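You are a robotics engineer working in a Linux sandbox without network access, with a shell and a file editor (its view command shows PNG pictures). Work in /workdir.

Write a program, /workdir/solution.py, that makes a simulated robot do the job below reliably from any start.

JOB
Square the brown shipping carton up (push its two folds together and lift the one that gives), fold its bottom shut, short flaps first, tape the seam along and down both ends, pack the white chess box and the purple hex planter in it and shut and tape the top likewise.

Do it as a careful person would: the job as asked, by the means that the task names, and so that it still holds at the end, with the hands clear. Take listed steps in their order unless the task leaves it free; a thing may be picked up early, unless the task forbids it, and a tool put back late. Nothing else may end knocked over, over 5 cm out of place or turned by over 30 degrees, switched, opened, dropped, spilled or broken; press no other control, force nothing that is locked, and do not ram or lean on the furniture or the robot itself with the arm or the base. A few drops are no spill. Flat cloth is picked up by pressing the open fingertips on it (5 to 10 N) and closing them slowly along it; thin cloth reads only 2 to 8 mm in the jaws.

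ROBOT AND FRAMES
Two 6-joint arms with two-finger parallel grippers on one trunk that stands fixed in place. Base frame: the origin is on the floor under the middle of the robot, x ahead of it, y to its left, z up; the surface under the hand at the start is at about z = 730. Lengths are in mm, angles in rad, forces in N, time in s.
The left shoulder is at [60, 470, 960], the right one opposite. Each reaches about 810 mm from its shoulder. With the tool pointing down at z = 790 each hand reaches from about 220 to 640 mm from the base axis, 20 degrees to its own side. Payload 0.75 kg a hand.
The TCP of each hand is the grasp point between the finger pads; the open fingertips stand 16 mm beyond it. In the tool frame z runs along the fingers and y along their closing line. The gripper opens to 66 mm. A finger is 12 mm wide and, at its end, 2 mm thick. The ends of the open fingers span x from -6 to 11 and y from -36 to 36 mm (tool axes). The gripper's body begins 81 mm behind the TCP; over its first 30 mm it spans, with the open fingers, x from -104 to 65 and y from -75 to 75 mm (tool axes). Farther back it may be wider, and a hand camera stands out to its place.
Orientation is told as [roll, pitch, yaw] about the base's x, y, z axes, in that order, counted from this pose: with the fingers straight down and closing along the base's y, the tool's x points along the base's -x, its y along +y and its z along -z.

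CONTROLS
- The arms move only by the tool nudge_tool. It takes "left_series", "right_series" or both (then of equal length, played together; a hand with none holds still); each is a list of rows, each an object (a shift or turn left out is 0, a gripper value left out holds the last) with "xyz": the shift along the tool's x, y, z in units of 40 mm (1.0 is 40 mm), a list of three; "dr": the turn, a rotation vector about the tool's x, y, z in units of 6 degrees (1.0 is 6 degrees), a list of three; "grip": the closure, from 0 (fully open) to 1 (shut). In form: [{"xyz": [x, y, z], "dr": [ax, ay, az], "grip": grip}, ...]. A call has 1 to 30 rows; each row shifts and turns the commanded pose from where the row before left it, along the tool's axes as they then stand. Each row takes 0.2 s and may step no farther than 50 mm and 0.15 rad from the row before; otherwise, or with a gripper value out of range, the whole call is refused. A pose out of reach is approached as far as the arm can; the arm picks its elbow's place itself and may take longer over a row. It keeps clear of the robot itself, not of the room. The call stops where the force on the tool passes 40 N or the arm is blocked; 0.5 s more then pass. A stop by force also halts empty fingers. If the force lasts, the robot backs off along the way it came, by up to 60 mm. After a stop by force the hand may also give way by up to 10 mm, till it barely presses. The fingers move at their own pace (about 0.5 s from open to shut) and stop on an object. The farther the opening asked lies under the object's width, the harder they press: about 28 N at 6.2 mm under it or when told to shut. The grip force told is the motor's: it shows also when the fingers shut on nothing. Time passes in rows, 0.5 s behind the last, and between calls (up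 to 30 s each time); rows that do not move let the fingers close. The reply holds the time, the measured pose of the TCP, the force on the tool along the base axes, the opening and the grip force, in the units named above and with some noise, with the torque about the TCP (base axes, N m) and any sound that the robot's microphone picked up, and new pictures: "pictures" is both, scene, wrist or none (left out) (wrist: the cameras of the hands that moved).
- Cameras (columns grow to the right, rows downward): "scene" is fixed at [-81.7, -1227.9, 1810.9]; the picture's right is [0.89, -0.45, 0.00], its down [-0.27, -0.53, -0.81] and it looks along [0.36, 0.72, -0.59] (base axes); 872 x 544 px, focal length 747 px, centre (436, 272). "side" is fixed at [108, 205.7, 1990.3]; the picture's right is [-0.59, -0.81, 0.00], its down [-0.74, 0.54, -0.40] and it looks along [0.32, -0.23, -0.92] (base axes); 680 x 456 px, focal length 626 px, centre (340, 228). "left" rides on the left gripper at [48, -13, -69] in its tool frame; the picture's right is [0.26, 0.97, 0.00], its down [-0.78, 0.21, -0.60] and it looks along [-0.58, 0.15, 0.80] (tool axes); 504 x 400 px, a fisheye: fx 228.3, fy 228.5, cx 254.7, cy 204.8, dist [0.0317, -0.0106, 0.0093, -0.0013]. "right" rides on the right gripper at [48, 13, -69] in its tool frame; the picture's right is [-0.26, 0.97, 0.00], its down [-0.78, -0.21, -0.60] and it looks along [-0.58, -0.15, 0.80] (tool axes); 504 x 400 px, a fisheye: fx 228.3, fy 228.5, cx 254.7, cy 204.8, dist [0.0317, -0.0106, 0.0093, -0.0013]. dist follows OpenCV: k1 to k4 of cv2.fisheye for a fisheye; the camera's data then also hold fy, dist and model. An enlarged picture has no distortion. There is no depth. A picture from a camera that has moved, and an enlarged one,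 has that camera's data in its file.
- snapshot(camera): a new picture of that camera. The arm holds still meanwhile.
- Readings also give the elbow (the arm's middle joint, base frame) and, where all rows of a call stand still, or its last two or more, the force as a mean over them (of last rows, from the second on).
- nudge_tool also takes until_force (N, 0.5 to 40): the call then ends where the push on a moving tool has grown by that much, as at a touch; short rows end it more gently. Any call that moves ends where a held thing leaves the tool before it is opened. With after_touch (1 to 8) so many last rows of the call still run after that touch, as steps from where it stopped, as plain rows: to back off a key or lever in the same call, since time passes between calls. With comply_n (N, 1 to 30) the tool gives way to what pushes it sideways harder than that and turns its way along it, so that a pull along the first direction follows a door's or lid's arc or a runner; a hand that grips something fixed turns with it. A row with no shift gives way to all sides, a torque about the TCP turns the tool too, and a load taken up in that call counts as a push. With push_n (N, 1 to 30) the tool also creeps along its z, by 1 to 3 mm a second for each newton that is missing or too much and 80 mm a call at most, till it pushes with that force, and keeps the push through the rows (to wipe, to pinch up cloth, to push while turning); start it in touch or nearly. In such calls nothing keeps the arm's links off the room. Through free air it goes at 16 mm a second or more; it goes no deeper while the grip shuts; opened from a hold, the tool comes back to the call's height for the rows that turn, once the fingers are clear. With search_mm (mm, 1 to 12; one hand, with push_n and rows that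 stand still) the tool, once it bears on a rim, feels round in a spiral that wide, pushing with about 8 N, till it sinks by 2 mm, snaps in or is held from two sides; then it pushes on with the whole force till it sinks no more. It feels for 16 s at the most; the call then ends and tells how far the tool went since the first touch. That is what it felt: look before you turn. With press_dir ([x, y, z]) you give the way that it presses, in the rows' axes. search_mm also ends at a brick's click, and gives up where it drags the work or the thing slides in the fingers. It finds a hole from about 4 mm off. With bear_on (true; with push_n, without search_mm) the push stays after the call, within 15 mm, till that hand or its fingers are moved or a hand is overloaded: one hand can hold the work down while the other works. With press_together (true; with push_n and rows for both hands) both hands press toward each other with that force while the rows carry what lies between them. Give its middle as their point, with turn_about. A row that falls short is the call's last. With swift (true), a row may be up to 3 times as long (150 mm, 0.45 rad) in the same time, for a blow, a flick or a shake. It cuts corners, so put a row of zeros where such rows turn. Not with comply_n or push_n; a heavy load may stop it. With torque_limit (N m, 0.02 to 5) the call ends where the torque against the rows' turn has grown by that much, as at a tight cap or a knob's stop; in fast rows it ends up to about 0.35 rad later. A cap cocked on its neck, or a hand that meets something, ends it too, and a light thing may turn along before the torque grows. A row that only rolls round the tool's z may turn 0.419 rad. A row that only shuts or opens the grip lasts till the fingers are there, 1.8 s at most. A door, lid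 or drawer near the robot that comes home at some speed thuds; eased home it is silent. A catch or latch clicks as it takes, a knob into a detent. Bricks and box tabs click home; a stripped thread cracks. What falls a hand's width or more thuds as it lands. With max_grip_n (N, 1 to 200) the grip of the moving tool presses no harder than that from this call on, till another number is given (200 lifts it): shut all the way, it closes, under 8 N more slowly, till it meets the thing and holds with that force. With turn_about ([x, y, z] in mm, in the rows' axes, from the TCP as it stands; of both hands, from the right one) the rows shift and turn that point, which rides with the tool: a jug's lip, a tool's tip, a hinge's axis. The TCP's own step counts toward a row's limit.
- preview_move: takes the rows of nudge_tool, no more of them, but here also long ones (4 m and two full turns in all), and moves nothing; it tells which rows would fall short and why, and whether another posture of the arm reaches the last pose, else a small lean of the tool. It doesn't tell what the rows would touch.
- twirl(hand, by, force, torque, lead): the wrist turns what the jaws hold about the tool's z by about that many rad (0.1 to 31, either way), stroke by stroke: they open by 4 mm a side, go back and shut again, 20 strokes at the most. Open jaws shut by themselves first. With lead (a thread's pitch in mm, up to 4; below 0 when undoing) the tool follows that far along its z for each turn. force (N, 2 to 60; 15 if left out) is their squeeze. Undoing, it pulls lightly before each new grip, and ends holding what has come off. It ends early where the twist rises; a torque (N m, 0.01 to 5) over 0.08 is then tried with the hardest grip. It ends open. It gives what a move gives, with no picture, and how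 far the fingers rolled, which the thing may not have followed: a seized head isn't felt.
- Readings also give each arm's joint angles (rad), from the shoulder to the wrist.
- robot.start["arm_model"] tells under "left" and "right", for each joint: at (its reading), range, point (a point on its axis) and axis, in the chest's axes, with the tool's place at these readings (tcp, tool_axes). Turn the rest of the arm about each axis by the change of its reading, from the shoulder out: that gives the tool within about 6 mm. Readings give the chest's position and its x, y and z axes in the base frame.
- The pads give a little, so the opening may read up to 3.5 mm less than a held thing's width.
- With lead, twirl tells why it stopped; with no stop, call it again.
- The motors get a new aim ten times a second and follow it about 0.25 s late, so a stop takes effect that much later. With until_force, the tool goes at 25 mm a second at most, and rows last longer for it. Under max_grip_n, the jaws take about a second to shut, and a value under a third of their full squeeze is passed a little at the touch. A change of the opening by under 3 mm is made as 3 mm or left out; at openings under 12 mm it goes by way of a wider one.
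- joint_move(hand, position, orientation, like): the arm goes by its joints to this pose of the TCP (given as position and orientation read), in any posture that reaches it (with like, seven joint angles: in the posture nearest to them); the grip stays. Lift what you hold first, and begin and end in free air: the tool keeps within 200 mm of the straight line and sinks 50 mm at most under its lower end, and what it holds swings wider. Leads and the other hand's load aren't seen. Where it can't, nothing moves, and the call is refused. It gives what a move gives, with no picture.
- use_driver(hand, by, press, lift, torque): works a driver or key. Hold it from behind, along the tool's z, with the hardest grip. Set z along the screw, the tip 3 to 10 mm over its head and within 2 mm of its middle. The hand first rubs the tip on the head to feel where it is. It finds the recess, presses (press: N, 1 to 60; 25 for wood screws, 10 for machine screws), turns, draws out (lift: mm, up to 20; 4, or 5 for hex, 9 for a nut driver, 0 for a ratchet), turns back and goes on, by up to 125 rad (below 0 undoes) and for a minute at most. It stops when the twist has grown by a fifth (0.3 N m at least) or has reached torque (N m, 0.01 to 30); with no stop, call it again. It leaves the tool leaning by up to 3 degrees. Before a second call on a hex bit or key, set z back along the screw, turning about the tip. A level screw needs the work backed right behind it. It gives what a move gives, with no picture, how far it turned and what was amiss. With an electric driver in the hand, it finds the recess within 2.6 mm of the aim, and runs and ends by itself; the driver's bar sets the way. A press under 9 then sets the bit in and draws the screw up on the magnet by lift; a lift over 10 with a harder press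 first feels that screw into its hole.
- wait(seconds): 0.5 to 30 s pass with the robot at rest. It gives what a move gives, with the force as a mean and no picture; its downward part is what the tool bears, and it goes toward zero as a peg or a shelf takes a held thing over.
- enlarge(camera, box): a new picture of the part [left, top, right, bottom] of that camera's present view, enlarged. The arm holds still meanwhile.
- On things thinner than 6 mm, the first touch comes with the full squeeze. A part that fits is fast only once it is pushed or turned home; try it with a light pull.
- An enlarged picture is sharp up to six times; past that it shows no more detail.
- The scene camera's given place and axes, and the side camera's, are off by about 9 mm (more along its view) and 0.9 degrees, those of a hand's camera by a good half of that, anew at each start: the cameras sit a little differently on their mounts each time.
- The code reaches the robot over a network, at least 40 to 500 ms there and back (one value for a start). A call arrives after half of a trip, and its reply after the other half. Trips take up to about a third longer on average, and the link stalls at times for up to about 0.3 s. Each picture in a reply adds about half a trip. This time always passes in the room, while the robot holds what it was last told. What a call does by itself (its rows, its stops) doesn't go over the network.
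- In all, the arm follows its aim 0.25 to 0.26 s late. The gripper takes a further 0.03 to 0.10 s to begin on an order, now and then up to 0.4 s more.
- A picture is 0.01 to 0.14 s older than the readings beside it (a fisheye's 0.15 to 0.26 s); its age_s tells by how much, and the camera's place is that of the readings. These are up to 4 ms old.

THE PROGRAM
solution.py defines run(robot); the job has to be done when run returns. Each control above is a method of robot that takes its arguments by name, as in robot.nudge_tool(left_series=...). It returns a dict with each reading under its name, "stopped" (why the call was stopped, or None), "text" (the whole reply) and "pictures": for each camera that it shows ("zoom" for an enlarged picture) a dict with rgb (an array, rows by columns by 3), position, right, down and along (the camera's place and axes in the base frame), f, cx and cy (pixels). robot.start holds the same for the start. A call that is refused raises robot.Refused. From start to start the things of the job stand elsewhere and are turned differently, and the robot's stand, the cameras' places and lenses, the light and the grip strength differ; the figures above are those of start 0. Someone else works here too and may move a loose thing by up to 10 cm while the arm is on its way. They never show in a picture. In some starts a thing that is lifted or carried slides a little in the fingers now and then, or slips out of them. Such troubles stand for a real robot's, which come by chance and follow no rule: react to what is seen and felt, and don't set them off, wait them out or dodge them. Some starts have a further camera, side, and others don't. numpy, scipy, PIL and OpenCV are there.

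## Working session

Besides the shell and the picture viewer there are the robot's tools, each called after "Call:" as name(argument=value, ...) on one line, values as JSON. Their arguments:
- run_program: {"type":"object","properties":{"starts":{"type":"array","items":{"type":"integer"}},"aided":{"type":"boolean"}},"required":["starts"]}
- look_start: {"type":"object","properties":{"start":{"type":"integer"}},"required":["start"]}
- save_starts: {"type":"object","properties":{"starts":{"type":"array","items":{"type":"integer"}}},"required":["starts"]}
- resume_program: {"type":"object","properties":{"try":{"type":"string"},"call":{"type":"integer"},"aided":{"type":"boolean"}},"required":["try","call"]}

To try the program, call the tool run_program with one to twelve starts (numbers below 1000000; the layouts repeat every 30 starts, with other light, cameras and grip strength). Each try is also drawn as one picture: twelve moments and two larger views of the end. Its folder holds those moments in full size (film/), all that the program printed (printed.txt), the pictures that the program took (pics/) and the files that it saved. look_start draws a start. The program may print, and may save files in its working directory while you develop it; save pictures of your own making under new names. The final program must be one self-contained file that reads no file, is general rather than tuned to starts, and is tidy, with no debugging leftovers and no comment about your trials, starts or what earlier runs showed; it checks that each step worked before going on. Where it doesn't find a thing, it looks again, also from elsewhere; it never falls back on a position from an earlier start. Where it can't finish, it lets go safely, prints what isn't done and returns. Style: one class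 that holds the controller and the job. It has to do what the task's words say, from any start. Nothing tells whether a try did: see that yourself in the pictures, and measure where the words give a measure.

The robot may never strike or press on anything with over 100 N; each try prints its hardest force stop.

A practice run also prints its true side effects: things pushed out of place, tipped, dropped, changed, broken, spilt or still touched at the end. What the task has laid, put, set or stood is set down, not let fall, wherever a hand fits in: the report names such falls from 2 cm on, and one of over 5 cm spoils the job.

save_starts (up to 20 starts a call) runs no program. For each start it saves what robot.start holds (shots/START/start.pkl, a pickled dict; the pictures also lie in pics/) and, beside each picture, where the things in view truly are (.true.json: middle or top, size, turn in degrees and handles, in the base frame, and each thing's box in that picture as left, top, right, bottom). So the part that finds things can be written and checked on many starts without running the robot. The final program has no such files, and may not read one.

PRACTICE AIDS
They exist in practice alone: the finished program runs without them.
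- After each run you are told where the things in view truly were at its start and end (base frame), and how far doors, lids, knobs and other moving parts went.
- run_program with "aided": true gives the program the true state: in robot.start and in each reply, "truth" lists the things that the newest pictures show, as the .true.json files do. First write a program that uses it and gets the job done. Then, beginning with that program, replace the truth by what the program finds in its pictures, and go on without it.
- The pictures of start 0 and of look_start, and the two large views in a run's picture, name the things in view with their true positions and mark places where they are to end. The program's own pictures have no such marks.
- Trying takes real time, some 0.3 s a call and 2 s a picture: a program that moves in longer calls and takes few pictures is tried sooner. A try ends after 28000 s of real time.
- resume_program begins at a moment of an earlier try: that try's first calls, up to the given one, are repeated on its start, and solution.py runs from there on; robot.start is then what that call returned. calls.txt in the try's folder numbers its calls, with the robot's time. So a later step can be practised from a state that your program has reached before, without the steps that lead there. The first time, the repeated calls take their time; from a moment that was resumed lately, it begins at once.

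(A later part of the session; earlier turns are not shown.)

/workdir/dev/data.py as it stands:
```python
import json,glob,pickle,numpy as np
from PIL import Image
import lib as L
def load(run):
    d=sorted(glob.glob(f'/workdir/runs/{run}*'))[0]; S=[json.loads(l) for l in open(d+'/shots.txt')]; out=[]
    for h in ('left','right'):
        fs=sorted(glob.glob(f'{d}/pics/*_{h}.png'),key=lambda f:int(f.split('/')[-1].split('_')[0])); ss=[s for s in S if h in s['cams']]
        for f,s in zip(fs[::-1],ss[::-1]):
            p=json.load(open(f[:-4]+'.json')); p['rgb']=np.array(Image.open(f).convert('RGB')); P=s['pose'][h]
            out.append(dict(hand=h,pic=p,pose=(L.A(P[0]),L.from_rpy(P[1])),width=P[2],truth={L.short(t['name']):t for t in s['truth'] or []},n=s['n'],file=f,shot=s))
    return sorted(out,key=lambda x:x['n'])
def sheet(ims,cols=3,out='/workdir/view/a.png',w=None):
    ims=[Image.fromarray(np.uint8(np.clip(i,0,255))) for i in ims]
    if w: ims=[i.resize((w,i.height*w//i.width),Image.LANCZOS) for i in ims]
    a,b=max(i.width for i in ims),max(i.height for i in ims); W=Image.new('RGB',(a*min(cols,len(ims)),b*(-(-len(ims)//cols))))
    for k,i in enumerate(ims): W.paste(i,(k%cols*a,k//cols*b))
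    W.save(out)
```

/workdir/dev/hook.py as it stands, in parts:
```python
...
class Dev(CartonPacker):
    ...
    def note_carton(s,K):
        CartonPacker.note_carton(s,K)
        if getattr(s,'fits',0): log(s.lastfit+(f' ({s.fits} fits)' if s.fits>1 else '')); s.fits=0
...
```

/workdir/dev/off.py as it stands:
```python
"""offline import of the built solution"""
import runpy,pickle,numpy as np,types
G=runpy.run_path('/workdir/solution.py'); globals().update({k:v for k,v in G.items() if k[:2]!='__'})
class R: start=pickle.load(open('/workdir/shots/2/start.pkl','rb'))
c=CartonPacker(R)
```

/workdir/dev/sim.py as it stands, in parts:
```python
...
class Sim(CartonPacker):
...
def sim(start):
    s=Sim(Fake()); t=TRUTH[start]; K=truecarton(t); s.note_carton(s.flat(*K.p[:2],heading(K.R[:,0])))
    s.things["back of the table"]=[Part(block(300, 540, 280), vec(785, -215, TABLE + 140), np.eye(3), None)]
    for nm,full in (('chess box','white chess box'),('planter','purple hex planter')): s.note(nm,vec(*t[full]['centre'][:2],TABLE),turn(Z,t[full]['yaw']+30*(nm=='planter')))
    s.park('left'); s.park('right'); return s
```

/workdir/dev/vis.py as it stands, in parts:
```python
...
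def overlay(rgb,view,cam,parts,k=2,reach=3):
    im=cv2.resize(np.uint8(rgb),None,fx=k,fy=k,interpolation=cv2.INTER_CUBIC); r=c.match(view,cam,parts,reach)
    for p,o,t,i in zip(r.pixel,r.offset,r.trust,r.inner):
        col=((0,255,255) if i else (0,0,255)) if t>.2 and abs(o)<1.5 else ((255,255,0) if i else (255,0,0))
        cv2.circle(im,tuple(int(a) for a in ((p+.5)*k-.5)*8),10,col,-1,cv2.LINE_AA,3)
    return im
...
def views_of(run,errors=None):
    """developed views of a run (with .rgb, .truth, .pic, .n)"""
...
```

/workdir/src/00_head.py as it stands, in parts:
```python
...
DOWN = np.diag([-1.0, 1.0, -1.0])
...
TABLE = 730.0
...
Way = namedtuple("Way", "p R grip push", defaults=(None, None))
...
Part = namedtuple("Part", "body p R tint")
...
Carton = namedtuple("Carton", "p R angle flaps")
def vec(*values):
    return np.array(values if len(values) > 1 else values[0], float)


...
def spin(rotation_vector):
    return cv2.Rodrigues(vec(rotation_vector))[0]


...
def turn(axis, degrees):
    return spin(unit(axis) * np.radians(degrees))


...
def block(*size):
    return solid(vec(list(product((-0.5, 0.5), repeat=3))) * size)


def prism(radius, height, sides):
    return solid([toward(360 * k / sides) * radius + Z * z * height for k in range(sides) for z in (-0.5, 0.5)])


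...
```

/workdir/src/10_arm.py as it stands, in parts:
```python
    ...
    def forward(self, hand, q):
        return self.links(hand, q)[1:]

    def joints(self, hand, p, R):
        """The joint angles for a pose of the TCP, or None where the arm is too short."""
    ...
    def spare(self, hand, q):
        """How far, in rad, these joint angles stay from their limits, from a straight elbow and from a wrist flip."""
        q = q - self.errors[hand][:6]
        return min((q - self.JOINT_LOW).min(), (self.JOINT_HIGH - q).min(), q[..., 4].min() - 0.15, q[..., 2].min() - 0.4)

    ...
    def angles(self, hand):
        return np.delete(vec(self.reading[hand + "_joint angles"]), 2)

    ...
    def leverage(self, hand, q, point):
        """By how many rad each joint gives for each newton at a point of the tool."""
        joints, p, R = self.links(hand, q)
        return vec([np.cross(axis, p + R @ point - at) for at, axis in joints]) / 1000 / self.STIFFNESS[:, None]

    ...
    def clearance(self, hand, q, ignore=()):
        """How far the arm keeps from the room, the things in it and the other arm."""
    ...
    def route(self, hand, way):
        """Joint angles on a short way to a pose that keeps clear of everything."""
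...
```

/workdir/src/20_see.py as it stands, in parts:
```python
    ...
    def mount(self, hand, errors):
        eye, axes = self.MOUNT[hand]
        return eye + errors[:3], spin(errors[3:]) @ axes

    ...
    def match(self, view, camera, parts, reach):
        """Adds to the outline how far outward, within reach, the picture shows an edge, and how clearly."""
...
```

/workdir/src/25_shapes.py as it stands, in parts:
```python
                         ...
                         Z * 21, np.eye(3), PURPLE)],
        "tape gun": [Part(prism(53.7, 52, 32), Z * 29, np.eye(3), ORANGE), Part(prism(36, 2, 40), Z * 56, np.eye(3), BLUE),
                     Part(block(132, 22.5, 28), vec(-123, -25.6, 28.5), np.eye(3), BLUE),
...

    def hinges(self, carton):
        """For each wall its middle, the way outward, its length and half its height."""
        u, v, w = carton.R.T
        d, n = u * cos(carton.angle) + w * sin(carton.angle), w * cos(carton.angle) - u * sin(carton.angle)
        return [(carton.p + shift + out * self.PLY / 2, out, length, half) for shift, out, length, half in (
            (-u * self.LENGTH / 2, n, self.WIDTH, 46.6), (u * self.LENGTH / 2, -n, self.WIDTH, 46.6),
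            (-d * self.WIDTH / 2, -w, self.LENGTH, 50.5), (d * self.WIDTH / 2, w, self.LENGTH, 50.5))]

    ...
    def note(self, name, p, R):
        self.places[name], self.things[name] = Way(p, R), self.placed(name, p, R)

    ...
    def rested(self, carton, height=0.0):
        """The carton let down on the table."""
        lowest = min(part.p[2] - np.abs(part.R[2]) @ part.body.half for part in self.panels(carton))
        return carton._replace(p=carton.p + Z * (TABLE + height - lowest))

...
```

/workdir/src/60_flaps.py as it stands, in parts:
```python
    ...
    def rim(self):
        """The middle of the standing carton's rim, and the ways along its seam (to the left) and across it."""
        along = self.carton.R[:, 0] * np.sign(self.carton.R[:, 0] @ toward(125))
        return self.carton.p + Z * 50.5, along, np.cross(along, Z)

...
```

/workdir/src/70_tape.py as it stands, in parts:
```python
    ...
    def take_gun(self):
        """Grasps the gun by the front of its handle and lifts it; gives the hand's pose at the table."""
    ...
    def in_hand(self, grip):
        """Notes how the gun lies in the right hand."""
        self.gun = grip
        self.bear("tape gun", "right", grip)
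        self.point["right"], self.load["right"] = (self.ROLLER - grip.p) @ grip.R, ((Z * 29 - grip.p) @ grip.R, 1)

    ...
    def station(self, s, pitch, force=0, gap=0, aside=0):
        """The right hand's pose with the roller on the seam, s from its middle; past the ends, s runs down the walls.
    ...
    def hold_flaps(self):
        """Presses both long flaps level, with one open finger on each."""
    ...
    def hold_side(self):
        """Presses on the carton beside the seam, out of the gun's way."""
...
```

```bash
cd /workdir
tools/build; cat > /tmp/h.py <<'E'
exec(open('/workdir/dev/vis.py').read()); exec(open('/workdir/dev/sim.py').read())
Sim.probe=Sim.mark=Sim.roller=lambda *a:0
def setup(top,place=(350,-125),hd=-42):
    s=sim(2); s.things.pop('chess box'); s.things.pop('planter')
    F=np.zeros((2,4)); F[0]=90; F[1]=90*top
    s.note_carton(s.rested(Carton(vec(*place,0),turn(Z,hd)@turn(X,90 if top else -90),90.,F)))
    s.in_hand(Way(vec(-79,-25.6,27),turn(Y,-32)@DOWN@turn(Z,180))); return s
if __name__=='__main__':
  for top in (0,1):
    s=setup(top); _,e,n=s.rim(); F=np.array([e,n,Z]); print('rim',s.rim()[0])
    s.hold_flaps(); s.hold_side()
    for st,p in ((-160,-55),(-160,-65),(-117,-55),(-98,10),(0,10),(95,10),(117,58),(157,58),(117,68),(157,68),(117,76),(157,76)):
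        w=s.station(st,p); q=s.joints('right',w.p,w.R)
        if q is None: print(st,p,None); continue
        Lv=s.leverage('right',q,s.point['right']); C=1000*F@(Lv.T*s.STIFFNESS)@Lv@F.T
        print(st,p,w.p.round(),q,round(s.spare('right',q),2),'clr',s.clearance('right',q,('carton',)).round(),'Cz',C[2],'Ce',C[0],'Cnn',C[1,1].round(1),'ff',(Lv@(-Z*11 if abs(st)<108 else -np.sign(st)*e*3)*1000).round())
E
python /tmp/h.py
```

```text
1419 solution.py
rim [ 350. -125.  903.]
-160 -55 [ 567. -318.  935.] [-0.07  0.6   1.61  1.43  1.24 -1.12] 0.62 clr -12.0 Cz [0.98 5.07 8.68] Ce [ 6.63 -0.53  0.98] Cnn 6.7 ff [31.  1.  3. -9. 16. 20.]
-160 -65 [ 575. -325.  904.] [-0.1   0.74  1.53  1.47  1.33 -1.05] 0.49 clr -28.0 Cz [-0.11  4.66  8.93] Ce [ 6.34 -1.26 -0.11] Cnn 6.5 ff [ 31.   1.   3. -19.  14.  12.]
-117 -55 [ 567. -318.  978.] [-0.07  0.52  1.58  1.39  1.26 -1.01] 0.7 clr 9.0 Cz [1.34 5.02 9.28] Ce [ 6.54 -0.18  1.34] Cnn 6.1 ff [31.  1.  3. -3. 17. 20.]
-98 10 [ 424. -189. 1106.] [ 0.62 -0.21  1.97  0.27  0.38 -0.51] 0.23 clr 128.0 Cz [-0.26  2.01  2.46] Ce [13.45  1.57 -0.26] Cnn 2.9 ff [  0.  19.  22. -19.  48.   1.]
0 10 [ 351. -123. 1106.] [ 0.96 -0.23  1.99 -0.49  0.42  0.37] 0.27 clr 79.0 Cz [-0.33  1.89  2.37] Ce [13.78  0.18 -0.33] Cnn 2.5 ff [ 0. 19. 22. 40. 42.  1.]
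95 10 [ 280.  -60. 1106.] [ 1.27 -0.14  1.9  -0.86  0.62  0.85] 0.47 clr 16.0 Cz [-1.05  2.05  2.52] Ce [13.84 -2.28 -1.05] Cnn 3.0 ff [ 0. 19. 21. 90. 25.  1.]
117 58 [ 158.   51. 1023.] [ 1.75  0.47  1.52 -1.37  1.3   0.86] 0.76 clr 20.0 Cz [-2.46  4.8   8.45] Ce [ 7.49 -0.75 -2.46] Cnn 6.2 ff [-31.   1.   3.  -9.  18. -31.]
157 58 [158.  51. 983.] [ 1.75  0.53  1.57 -1.4   1.29  0.96] 0.7 clr 21.0 Cz [-2.03  4.89  7.99] Ce [ 7.46 -0.42 -2.03] Cnn 6.7 ff [-31.   1.   3.  -3.  18. -31.]
117 68 [143.  64. 997.] [ 1.79  0.6   1.45 -1.44  1.39  0.79] 0.63 clr 30.0 Cz [-1.51  4.52  9.15] Ce [ 6.7  -0.02 -1.51] Cnn 6.1 ff [-31.   1.   3.   2.  16. -24.]
157 68 [143.  64. 957.] [ 1.79  0.67  1.48 -1.45  1.38  0.88] 0.56 clr 29.0 Cz [-1.17  4.62  8.67] Ce [ 6.77  0.29 -1.17] Cnn 6.6 ff [-31.   1.   3.   7.  16. -24.]
117 76 [134.  72. 974.] [ 1.81  0.7   1.4  -1.49  1.46  0.73] 0.52 clr 37.0 Cz [-0.62  4.15  9.45] Ce [ 6.3   0.47 -0.62] Cnn 5.8 ff [-31.   1.   3.  10.  15. -19.]
157 76 [134.  72. 934.] [ 1.81  0.78  1.41 -1.5   1.45  0.81] 0.45 clr 21.0 Cz [-0.37  4.25  8.98] Ce [ 6.43  0.76 -0.37] Cnn 6.3 ff [-31.   1.   3.  14.  14. -19.]
rim [ 350.  -125.   832.9]
-160 -55 [ 567. -318.  865.] [-0.07  0.75  1.61  1.48  1.22 -1.28] 0.47 clr -12.0 Cz [0.55 4.93 7.75] Ce [ 6.86 -1.11  0.55] Cnn 7.3 ff [ 31.   2.   4. -17.  15.  20.]
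-160 -65 [ 575. -325.  834.] [-0.1   0.9   1.5   1.5   1.32 -1.18] 0.32 clr -28.0 Cz [-0.35  4.57  8.1 ] Ce [ 6.63 -1.75 -0.35] Cnn 7.2 ff [ 31.   2.   3. -25.  13.  12.]
-117 -55 [ 567. -318.  908.] [-0.07  0.65  1.62  1.45  1.23 -1.19] 0.57 clr -12.0 Cz [0.79 5.05 8.31] Ce [ 6.71 -0.76  0.79] Cnn 6.9 ff [ 31.   1.   3. -12.  16.  20.]
-98 10 [ 424. -189. 1036.] [ 0.62 -0.14  2.14  0.68  0.16 -0.93] 0.01 clr 103.0 Cz [-0.67  1.71  2.1 ] Ce [11.87  0.71 -0.67] Cnn 2.2 ff [  0.  19.  21. -18.  37.   1.]
0 10 [ 351. -123. 1036.] [ 0.96 -0.16  2.16 -0.99  0.23  0.89] 0.08 clr 81.0 Cz [-0.03  1.44  1.88] Ce [12.36  0.53 -0.03] Cnn 1.7 ff [ 0. 19. 21. 37. 23.  1.]
95 10 [ 280.  -60. 1036.] [ 1.27 -0.07  2.07 -1.19  0.49  1.24] 0.34 clr 16.0 Cz [-0.76  1.8   2.17] Ce [12.36 -2.02 -0.76] Cnn 2.4 ff [ 0. 19. 20. 84.  6.  1.]
117 58 [158.  51. 953.] [ 1.75  0.58  1.59 -1.42  1.27  1.04] 0.64 clr 17.0 Cz [-1.74  4.88  7.62] Ce [ 7.47 -0.16 -1.74] Cnn 7.0 ff [-31.   1.   4.   1.  18. -31.]
157 58 [158.  51. 913.] [ 1.75  0.66  1.6  -1.45  1.26  1.14] 0.56 clr 2.0 Cz [-1.42  4.79  7.13] Ce [ 7.54  0.19 -1.42] Cnn 7.3 ff [-31.   2.   4.   6.  17. -31.]
117 68 [143.  64. 927.] [ 1.79  0.72  1.48 -1.47  1.37  0.95] 0.5 clr 19.0 Cz [-0.96  4.64  8.31] Ce [ 6.85  0.52 -0.96] Cnn 6.9 ff [-31.   1.   3.  10.  16. -24.]
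157 68 [143.  64. 887.] [ 1.79  0.81  1.48 -1.48  1.37  1.03] 0.41 clr -21.0 Cz [-0.73  4.59  7.85] Ce [ 6.99  0.83 -0.73] Cnn 7.3 ff [-31.   2.   4.  14.  15. -24.]
117 76 [134.  72. 904.] [ 1.81  0.84  1.4  -1.51  1.45  0.87] 0.38 clr -9.0 Cz [-0.21  4.28  8.64] Ce [ 6.54  0.97 -0.21] Cnn 6.6 ff [-31.   1.   3.  17.  14. -19.]
157 76 [134.  72. 864.] [ 1.81  0.93  1.38 -1.51  1.44  0.94] 0.29 clr -49.0 Cz [-0.05  4.26  8.23] Ce [ 6.69  1.24 -0.05] Cnn 7.0 ff [-31.   2.   3.  20.  14. -19.]
```

```bash
cd /workdir && cat > /tmp/g4.py <<'E'
exec(open('/workdir/dev/vis.py').read())
from PIL import Image
V=[v for r in ('077_start2','078_start2','079_start2') for v in views_of(r) if v.hand=='right' and 15<v.width<30]
print(len(V))
HUB=vec(-0.5,-0.1,0.2); FACE=vec(0.4,0.3,-0.3)
U=prism(1,1,40) if 0 else None
def shape(k):
    r,top,bot,hx,hy,hz,hw,rb,zb=k
    return [Part(prism(53.7,54-bot,32),Z*(54+bot)/2,np.eye(3),c.ORANGE),Part(prism(53.7,1,48),Z*54.5,np.eye(3),FACE),
      Part(prism(r,top-55,40),Z*(top+55)/2,np.eye(3),HUB),Part(block(132,hw,28),vec(hx,hy,hz),np.eye(3),c.BLUE),Part(prism(13.5,53,8),c.ROLLER,np.eye(3),c.BLACK)]
k=vec(36,57,3,-123,-25.6,28.5,22.5,0,0)
G0=Way(vec(-78,-25.6,27),turn(Y,-35)@DOWN@turn(Z,180))
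def grip(x): return Way(G0.p+x[:3],spin(np.radians(x[3:]))@G0.R)
def fit(v,P,xs):
    cam=c.mount('right',vec(v.shot['errors']['right'][6:]))
    def stage(x):
        p,R=grip(x)[:2]; return [(cam,[a._replace(p=-p@R+R.T@a.p,R=R.T@a.R) for a in P])]
    f=max((c.fit([v],stage,x,vec(6,1.5,4,5,10,6),(32,24,16,10,6,4,3) if len(xs)>1 else (8,6,4,3)) for x in xs),key=lambda f:f.count); f.stage=stage; return f
P=shape(k); F=[fit(v,P,[vec(0,0,0,0,s,t) for s in (0,-12,12) for t in (0,-7,7)]) for v in V]
def score(k):
    P=shape(k); e=0
    for v,f in zip(V,F):
        g=fit(v,P,[f.x]); r=c.match(v,*g.stage(g.x)[0],3); e+=(r.trust*np.exp(-r.offset**2/1.0)).sum()/len(r.trust)
    return e/len(V)
best=score(k); print(best)
for it in range(2):
  for i,st in ((0,.6),(1,.6),(2,1.5),(3,1),(4,.7),(5,1),(6,1)):
    for sg in (1,-1):
        while True:
            k2=k.copy(); k2[i]+=sg*st/(1+it)
            if k2[1]<55.3: break
            s=score(k2)
            if s>best+1e-4: best,k=s,k2
            else: break
  print(best,k); P=shape(k); F=[fit(v,P,[f.x]) for v,f in zip(V,F)]
ims=[]
for v,f in zip(V,F):
    print(v.n,round(f.share,2),f.count,f.x.round(1),f.doubt[3:]); ims.append(overlay(v.rgb,v,*f.stage(f.x)[0],k=2)[0:400,60:580])
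ims=[ims[i] for i in (0,2,3,9,11,len(ims)-1)]
Image.fromarray(np.vstack([np.hstack(ims[:3]),np.hstack(ims[3:])])).save('/workdir/view/a.png')
E
time python /tmp/g4.py
```

```text
14
0.41616561740310865
0.5802731996022642 [  37.2   55.8    7.5 -125.   -26.3   29.5   21.5    0.     0. ]
0.5892417596909165 [  37.2    55.5     7.5  -125.    -26.65   30.     21.5     0.      0.  ]
32 0.81 77 [ -2.8  -1.5  -4.7   0.2 -15.4   0.2] [0.36 0.31 0.34]
38 0.87 62 [-1.1 -0.1 -2.7  0.7  0.4 -0.9] [0.38 0.46 0.28]
50 0.82 59 [-2.2 -1.3 -2.4 -0.6 -1.5 -0.9] [0.42 0.75 0.34]
85 0.63 41 [ 0.3 -0.4 -3.  -0.7  1.7 -0.3] [0.69 1.06 0.47]
5 0.85 62 [-1.2 -0.1 -2.8  0.6 -0.5 -0.8] [0.38 0.46 0.28]
19 0.83 63 [-2.3 -1.1 -3.1 -0.6 -3.2 -1. ] [0.4  0.67 0.31]
52 0.76 45 [-1.9 -1.2 -2.5 -1.  -2.6 -1.1] [0.61 0.91 0.4 ]
5 0.84 61 [-1.1 -0.2 -2.9  0.8 -0.2 -0.8] [0.37 0.46 0.28]
21 0.84 62 [-1.8 -1.1 -3.  -0.6 -2.9 -1. ] [0.45 0.74 0.34]
55 0.79 52 [-2.8 -1.5 -1.9 -1.3 -4.  -1.1] [0.51 0.68 0.32]
71 0.71 50 [-2.4 -0.6 -3.5 -1.6 -3.7  3.4] [0.54 0.92 0.66]
88 0.69 45 [-2.9 -0.5 -3.6 -3.9 -2.8  7.1] [0.6  1.05 0.63]
105 0.69 50 [-1.9 -3.6 -3.4 -5.1 -1.6 10.6] [0.62 1.23 0.4 ]
122 0.66 48 [-1.9 -3.1 -3.8 -6.3 -1.5 11. ] [0.63 1.35 0.35]
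real	0m12.877s
user	0m12.221s
sys	0m0.271s
```

View /workdir/view/a.png

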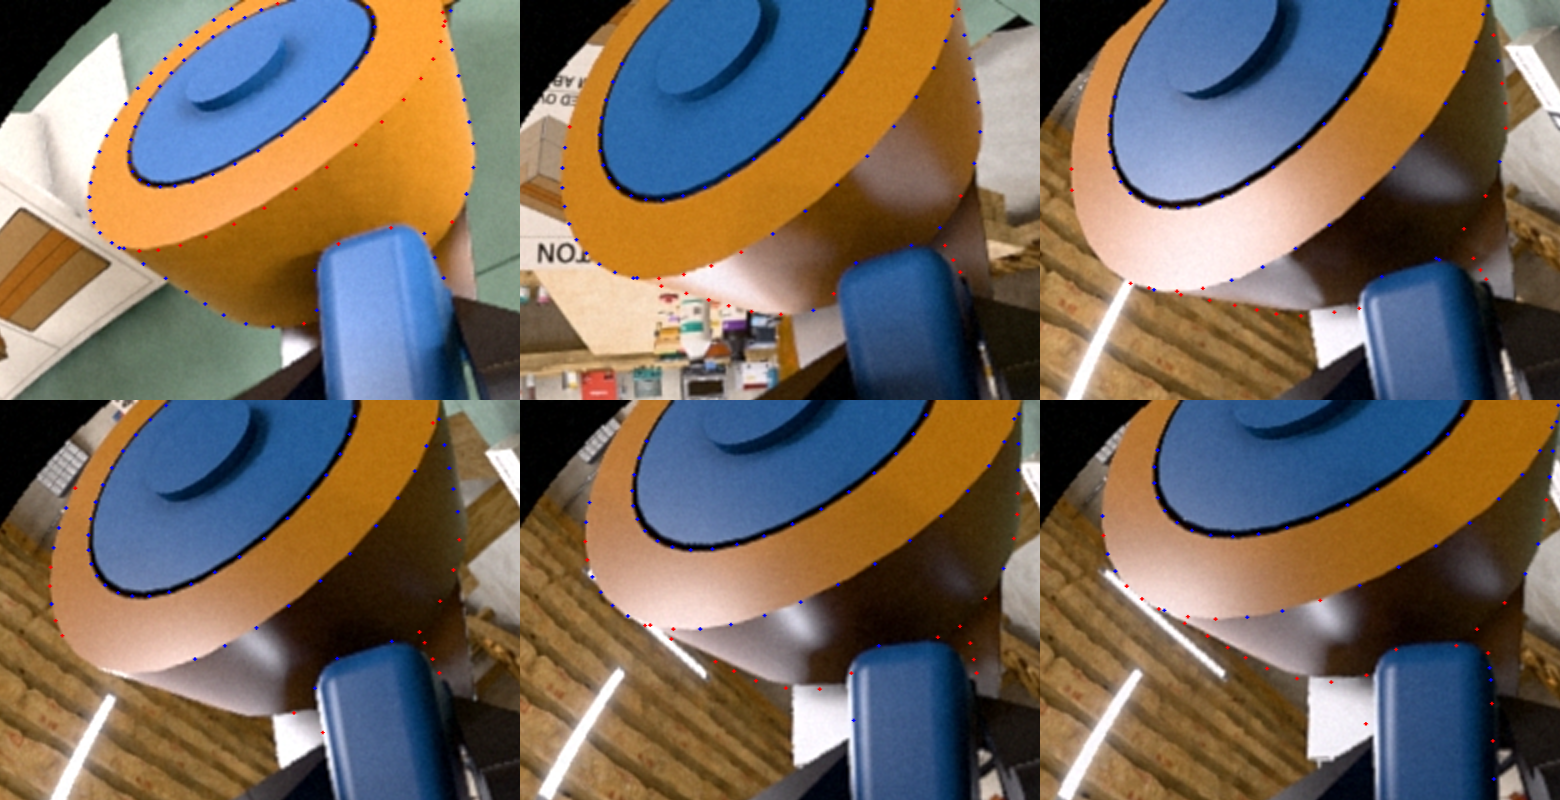

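```bash
cd /workdir && python - <<'E'
s=open('src/25_shapes.py').read()
a=s.index('        "tape gun": [Part(prism'); b=s.index("    def hinges(")
s=s[:a]+'''        "tape gun": [Part(prism(53.7, 47, 32), Z * 28.5, np.eye(3), ORANGE),
                     Part(prism(53.7, 1, 48), Z * 52.5, np.eye(3), vec(0.4, 0.3, -0.3)),
                     Part(prism(37.2, 0.6, 40), Z * 53.3, np.eye(3), vec(-0.5, -0.1, 0.2)),
                     Part(block(132, 21.5, 28), vec(-125, -26.4, 28), np.eye(3), BLUE),
                     Part(prism(13.5, 53, 8), ROLLER, np.eye(3), BLACK)]}

'''+s[b:]
open('src/25_shapes.py','w').write(s)
E
tools/build; cat > /tmp/h2.py <<'E'
exec(open('/tmp/h.py').read().split("if __name__")[0])
for top in (0,1):
    s=setup(top); _,e,n=s.rim(); F=np.array([e,n,Z]); print('rim',s.rim()[0])
    s.hold_flaps(); qh=s.angles('left')
    s.in_hand(Way(vec(-80,-26.4,23),turn(Y,-49)@DOWN@turn(Z,180)))
    for st,p in ((-160,-45),(-160,-55),(-117,-55),(-98,10),(0,10),None and 0 or (1,10),(95,10),(117,58),(150,58),(117,66),(150,66)):
        if st==1: s.hold_side()
        w=s.station(st,p); q=s.joints('right',w.p,w.R)
        if q is None: print(st,p,None); continue
        Lv=s.leverage('right',q,s.point['right']); C=1000*F@(Lv.T*s.STIFFNESS)@Lv@F.T
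        print(st,p,w.p.round(),q,round(s.spare('right',q),2),'clr',s.clearance('right',q,('carton',)).round(),s.clearance('right',q,('carton','back of the table')).round(),'Cz',C[2].round(1),'Cee',C[0,0].round(1))
for st in range(0,30,3):
    s=setup(0); s.hold_flaps(); t=TRUTH[st].get('blue tape gun')
    if not t: continue
    s.held['right']=np.zeros((0,4)); s.note('tape gun',vec(*(vec(t['centre'])+turn(Z,t['yaw'])@vec(35.5,8.5,0))[:2],TABLE),turn(Z,t['yaw']))
    s.find=lambda *a:0; s.see_gun=lambda:0
    s.take_gun(); q0=s.angles('right'); s.in_hand(Way(vec(-80,-26.4,23),turn(Y,-49)@DOWN@turn(Z,180)))
    Q=[q0]+s.route('right',s.station(-125,-45,0,60)); out=[]
    for a,b in zip(Q,Q[1:]): out+=[(s.forward('right',a+(b-a)*k/5)[1]@s.gun.R.T)[2,2] for k in range(1,6)]
    print(st,t['centre'][:2],t['yaw'],q0,vec(out).round(1))
E
python /tmp/h2.py
```

```text
1421 solution.py
rim [ 350. -125.  903.]
-160 -45 [ 558. -304.  964.] [-0.01  0.56  1.39  1.05  1.34 -0.88] 0.66 clr 16.0 102.0 Cz [3.4 5.5 8.1] Cee 7.6
-160 -55 [ 570. -315.  936.] [-0.05  0.71  1.28  1.13  1.45 -0.85] 0.51 clr -32.0 82.0 Cz [2.4 5.3 8.9] Cee 6.5
-117 -55 [ 570. -315.  979.] [-0.05  0.66  1.24  1.12  1.49 -0.75] 0.57 clr 9.0 125.0 Cz [2.7 5.  9.3] Cee 6.6
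-98 10 [ 426. -185. 1107.] [ 0.67 -0.1   1.7  -0.03  0.81 -0.22] 0.66 clr 100.0 100.0 Cz [-0.5  1.8  2. ] Cee 16.7
0 10 [ 353. -120. 1107.] [ 0.97 -0.11  1.71 -0.29  0.86  0.18] 0.71 clr 7.0 7.0 Cz [-1.1  1.9  2.1] Cee 16.9
1 10 [ 352. -119. 1107.] [ 0.97 -0.1   1.71 -0.29  0.86  0.18] 0.71 clr 78.0 78.0 Cz [-1.1  1.9  2.1] Cee 16.9
95 10 [ 282.  -56. 1107.] [ 1.24 -0.02  1.61 -0.48  0.97  0.49] 0.82 clr 16.0 16.0 Cz [-1.5  2.3  2.3] Cee 16.2
117 58 [ 159.   55. 1023.] [ 1.73  0.63  1.15 -1.15  1.57  0.62] 0.59 clr 19.0 19.0 Cz [-3.6  4.5  8.3] Cee 7.6
150 58 [159.  55. 990.] [ 1.73  0.67  1.2  -1.15  1.54  0.7 ] 0.55 clr 20.0 20.0 Cz [-3.3  4.8  8.2] Cee 7.5
117 66 [ 148.   65. 1002.] [ 1.76  0.75  1.07 -1.23  1.65  0.57] 0.47 clr 27.0 27.0 Cz [-2.8  4.2  9. ] Cee 6.7
150 66 [148.  65. 969.] [ 1.76  0.79  1.11 -1.22  1.62  0.65] 0.43 clr 30.0 30.0 Cz [-2.5  4.5  8.8] Cee 6.6
rim [ 350.  -125.   832.9]
-160 -45 [ 558. -304.  894.] [-0.01  0.67  1.45  1.09  1.25 -1.04] 0.55 clr -22.0 32.0 Cz [2.7 5.6 7.4] Cee 7.4
-160 -55 [ 570. -315.  866.] [-0.05  0.84  1.31  1.15  1.39 -0.98] 0.38 clr -45.0 12.0 Cz [1.8 5.5 8.3] Cee 6.5
-117 -55 [ 570. -315.  909.] [-0.05  0.76  1.3   1.14  1.42 -0.9 ] 0.46 clr -45.0 55.0 Cz [2.1 5.4 8.7] Cee 6.5
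-98 10 [ 426. -185. 1037.] [ 0.67 -0.07  1.9  -0.04  0.58 -0.21] 0.43 clr 103.0 103.0 Cz [-0.5  2.1  2. ] Cee 14.3
0 10 [ 353. -120. 1037.] [ 0.97 -0.07  1.91 -0.37  0.64  0.29] 0.49 clr 10.0 10.0 Cz [-0.7  2.   2. ] Cee 14.7
1 10 [ 352. -119. 1037.] [ 0.97 -0.07  1.91 -0.38  0.64  0.29] 0.49 clr 79.0 79.0 Cz [-0.7  2.   2. ] Cee 14.7
95 10 [ 282.  -56. 1037.] [ 1.24  0.01  1.81 -0.57  0.77  0.64] 0.62 clr 16.0 16.0 Cz [-1.1  2.3  2.1] Cee 14.6
117 58 [159.  55. 953.] [ 1.73  0.72  1.25 -1.15  1.5   0.79] 0.51 clr 17.0 17.0 Cz [-3.   5.   7.9] Cee 7.4
150 58 [159.  55. 920.] [ 1.73  0.77  1.27 -1.16  1.47  0.85] 0.45 clr 4.0 4.0 Cz [-2.7  5.2  7.6] Cee 7.4
117 66 [148.  65. 932.] [ 1.76  0.85  1.13 -1.22  1.59  0.72] 0.37 clr 25.0 25.0 Cz [-2.3  4.8  8.6] Cee 6.6
150 66 [148.  65. 899.] [ 1.76  0.91  1.14 -1.22  1.57  0.79] 0.32 clr -6.0 -6.0 Cz [-2.   4.9  8.3] Cee 6.6
9 [637.0, -548.0] -17.0 [-0.12  0.47  1.66 -0.16  0.53 -2.85] [ 0.9  0.8  0.7  0.6  0.5  0.5  0.6  0.6  0.7  0.7  0.5  0.4  0.2  0.1 -0. ]
21 [597.0, -594.0] -23.0 [-0.22  0.4   1.75 -0.14  0.58 -2.86] [ 0.9  0.8  0.8  0.7  0.6  0.5  0.4  0.2  0.1 -0.  -0.1 -0.1 -0.1 -0.  -0. ]
```

```bash
cd /workdir && python - <<'E'
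import pickle,numpy as np
T=pickle.load(open('dev/truths.pkl','rb'))
names=set(k for t in (T.values() if isinstance(T,dict) else T) for k in t); print(names)
for i in range(30):
    t=T[i]; l=t.get('carton leaflet'); g=t.get('blue tape gun')
    print(i, l and (l['centre'],l['yaw']), g and (g['centre'][:2],g['yaw']),end=' | ' if i%2==0 else '\n')
print(l or T[0].get('carton leaflet'))
E
python - <<'E'
from PIL import Image
import glob
ims=[]
for s in (0,2,7,13,22,28):
    f=sorted(glob.glob(f'/workdir/shots/{s}/pics/*scene.png'))[0]; ims.append(Image.open(f).crop((230,60,730,400)))
W=Image.new('RGB',(1500,680))
for i,m in enumerate(ims): W.paste(m,(i%3*500,i//3*340))
W.save('/workdir/view/a.png')
E
```

```text
{'back top', 'left wall', 'back bottom', 'purple hex planter', 'carton leaflet', 'left top', 'inside', 'front bottom', 'blue tape gun', 'white chess box', 'right wall', 'left bottom', 'right top', 'brown shipping carton', 'back wall', 'right bottom', 'front top'}
0 None None | 1 ([813.0, -261.0, 863.0], -89.0) None
2 ([779.0, -173.0, 863.0], -94.0) None | 3 None None
4 ([816.0, -263.0, 863.0], -91.0) ([580.0, -558.0], -1.0) | 5 None None
6 None None | 7 None None
8 None None | 9 None ([637.0, -548.0], -17.0)
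10 None None | 11 None ([571.0, -665.0], -22.0)
12 None None | 13 ([814.0, -264.0, 863.0], -92.0) ([573.0, -593.0], -3.0)
14 None None | 15 None None
16 None None | 17 None None
18 ([805.0, -164.0, 863.0], -89.0) None | 19 ([781.0, -201.0, 863.0], -87.0) ([610.0, -497.0], 0.0)
20 None None | 21 ([824.0, -250.0, 863.0], -90.0) ([597.0, -594.0], -23.0)
22 None None | 23 ([730.0, -258.0, 863.0], -90.0) None
24 None None | 25 None None
26 None None | 27 None None
28 ([824.0, -200.0, 863.0], -90.0) ([617.0, -535.0], -16.0) | 29 None None
None
```

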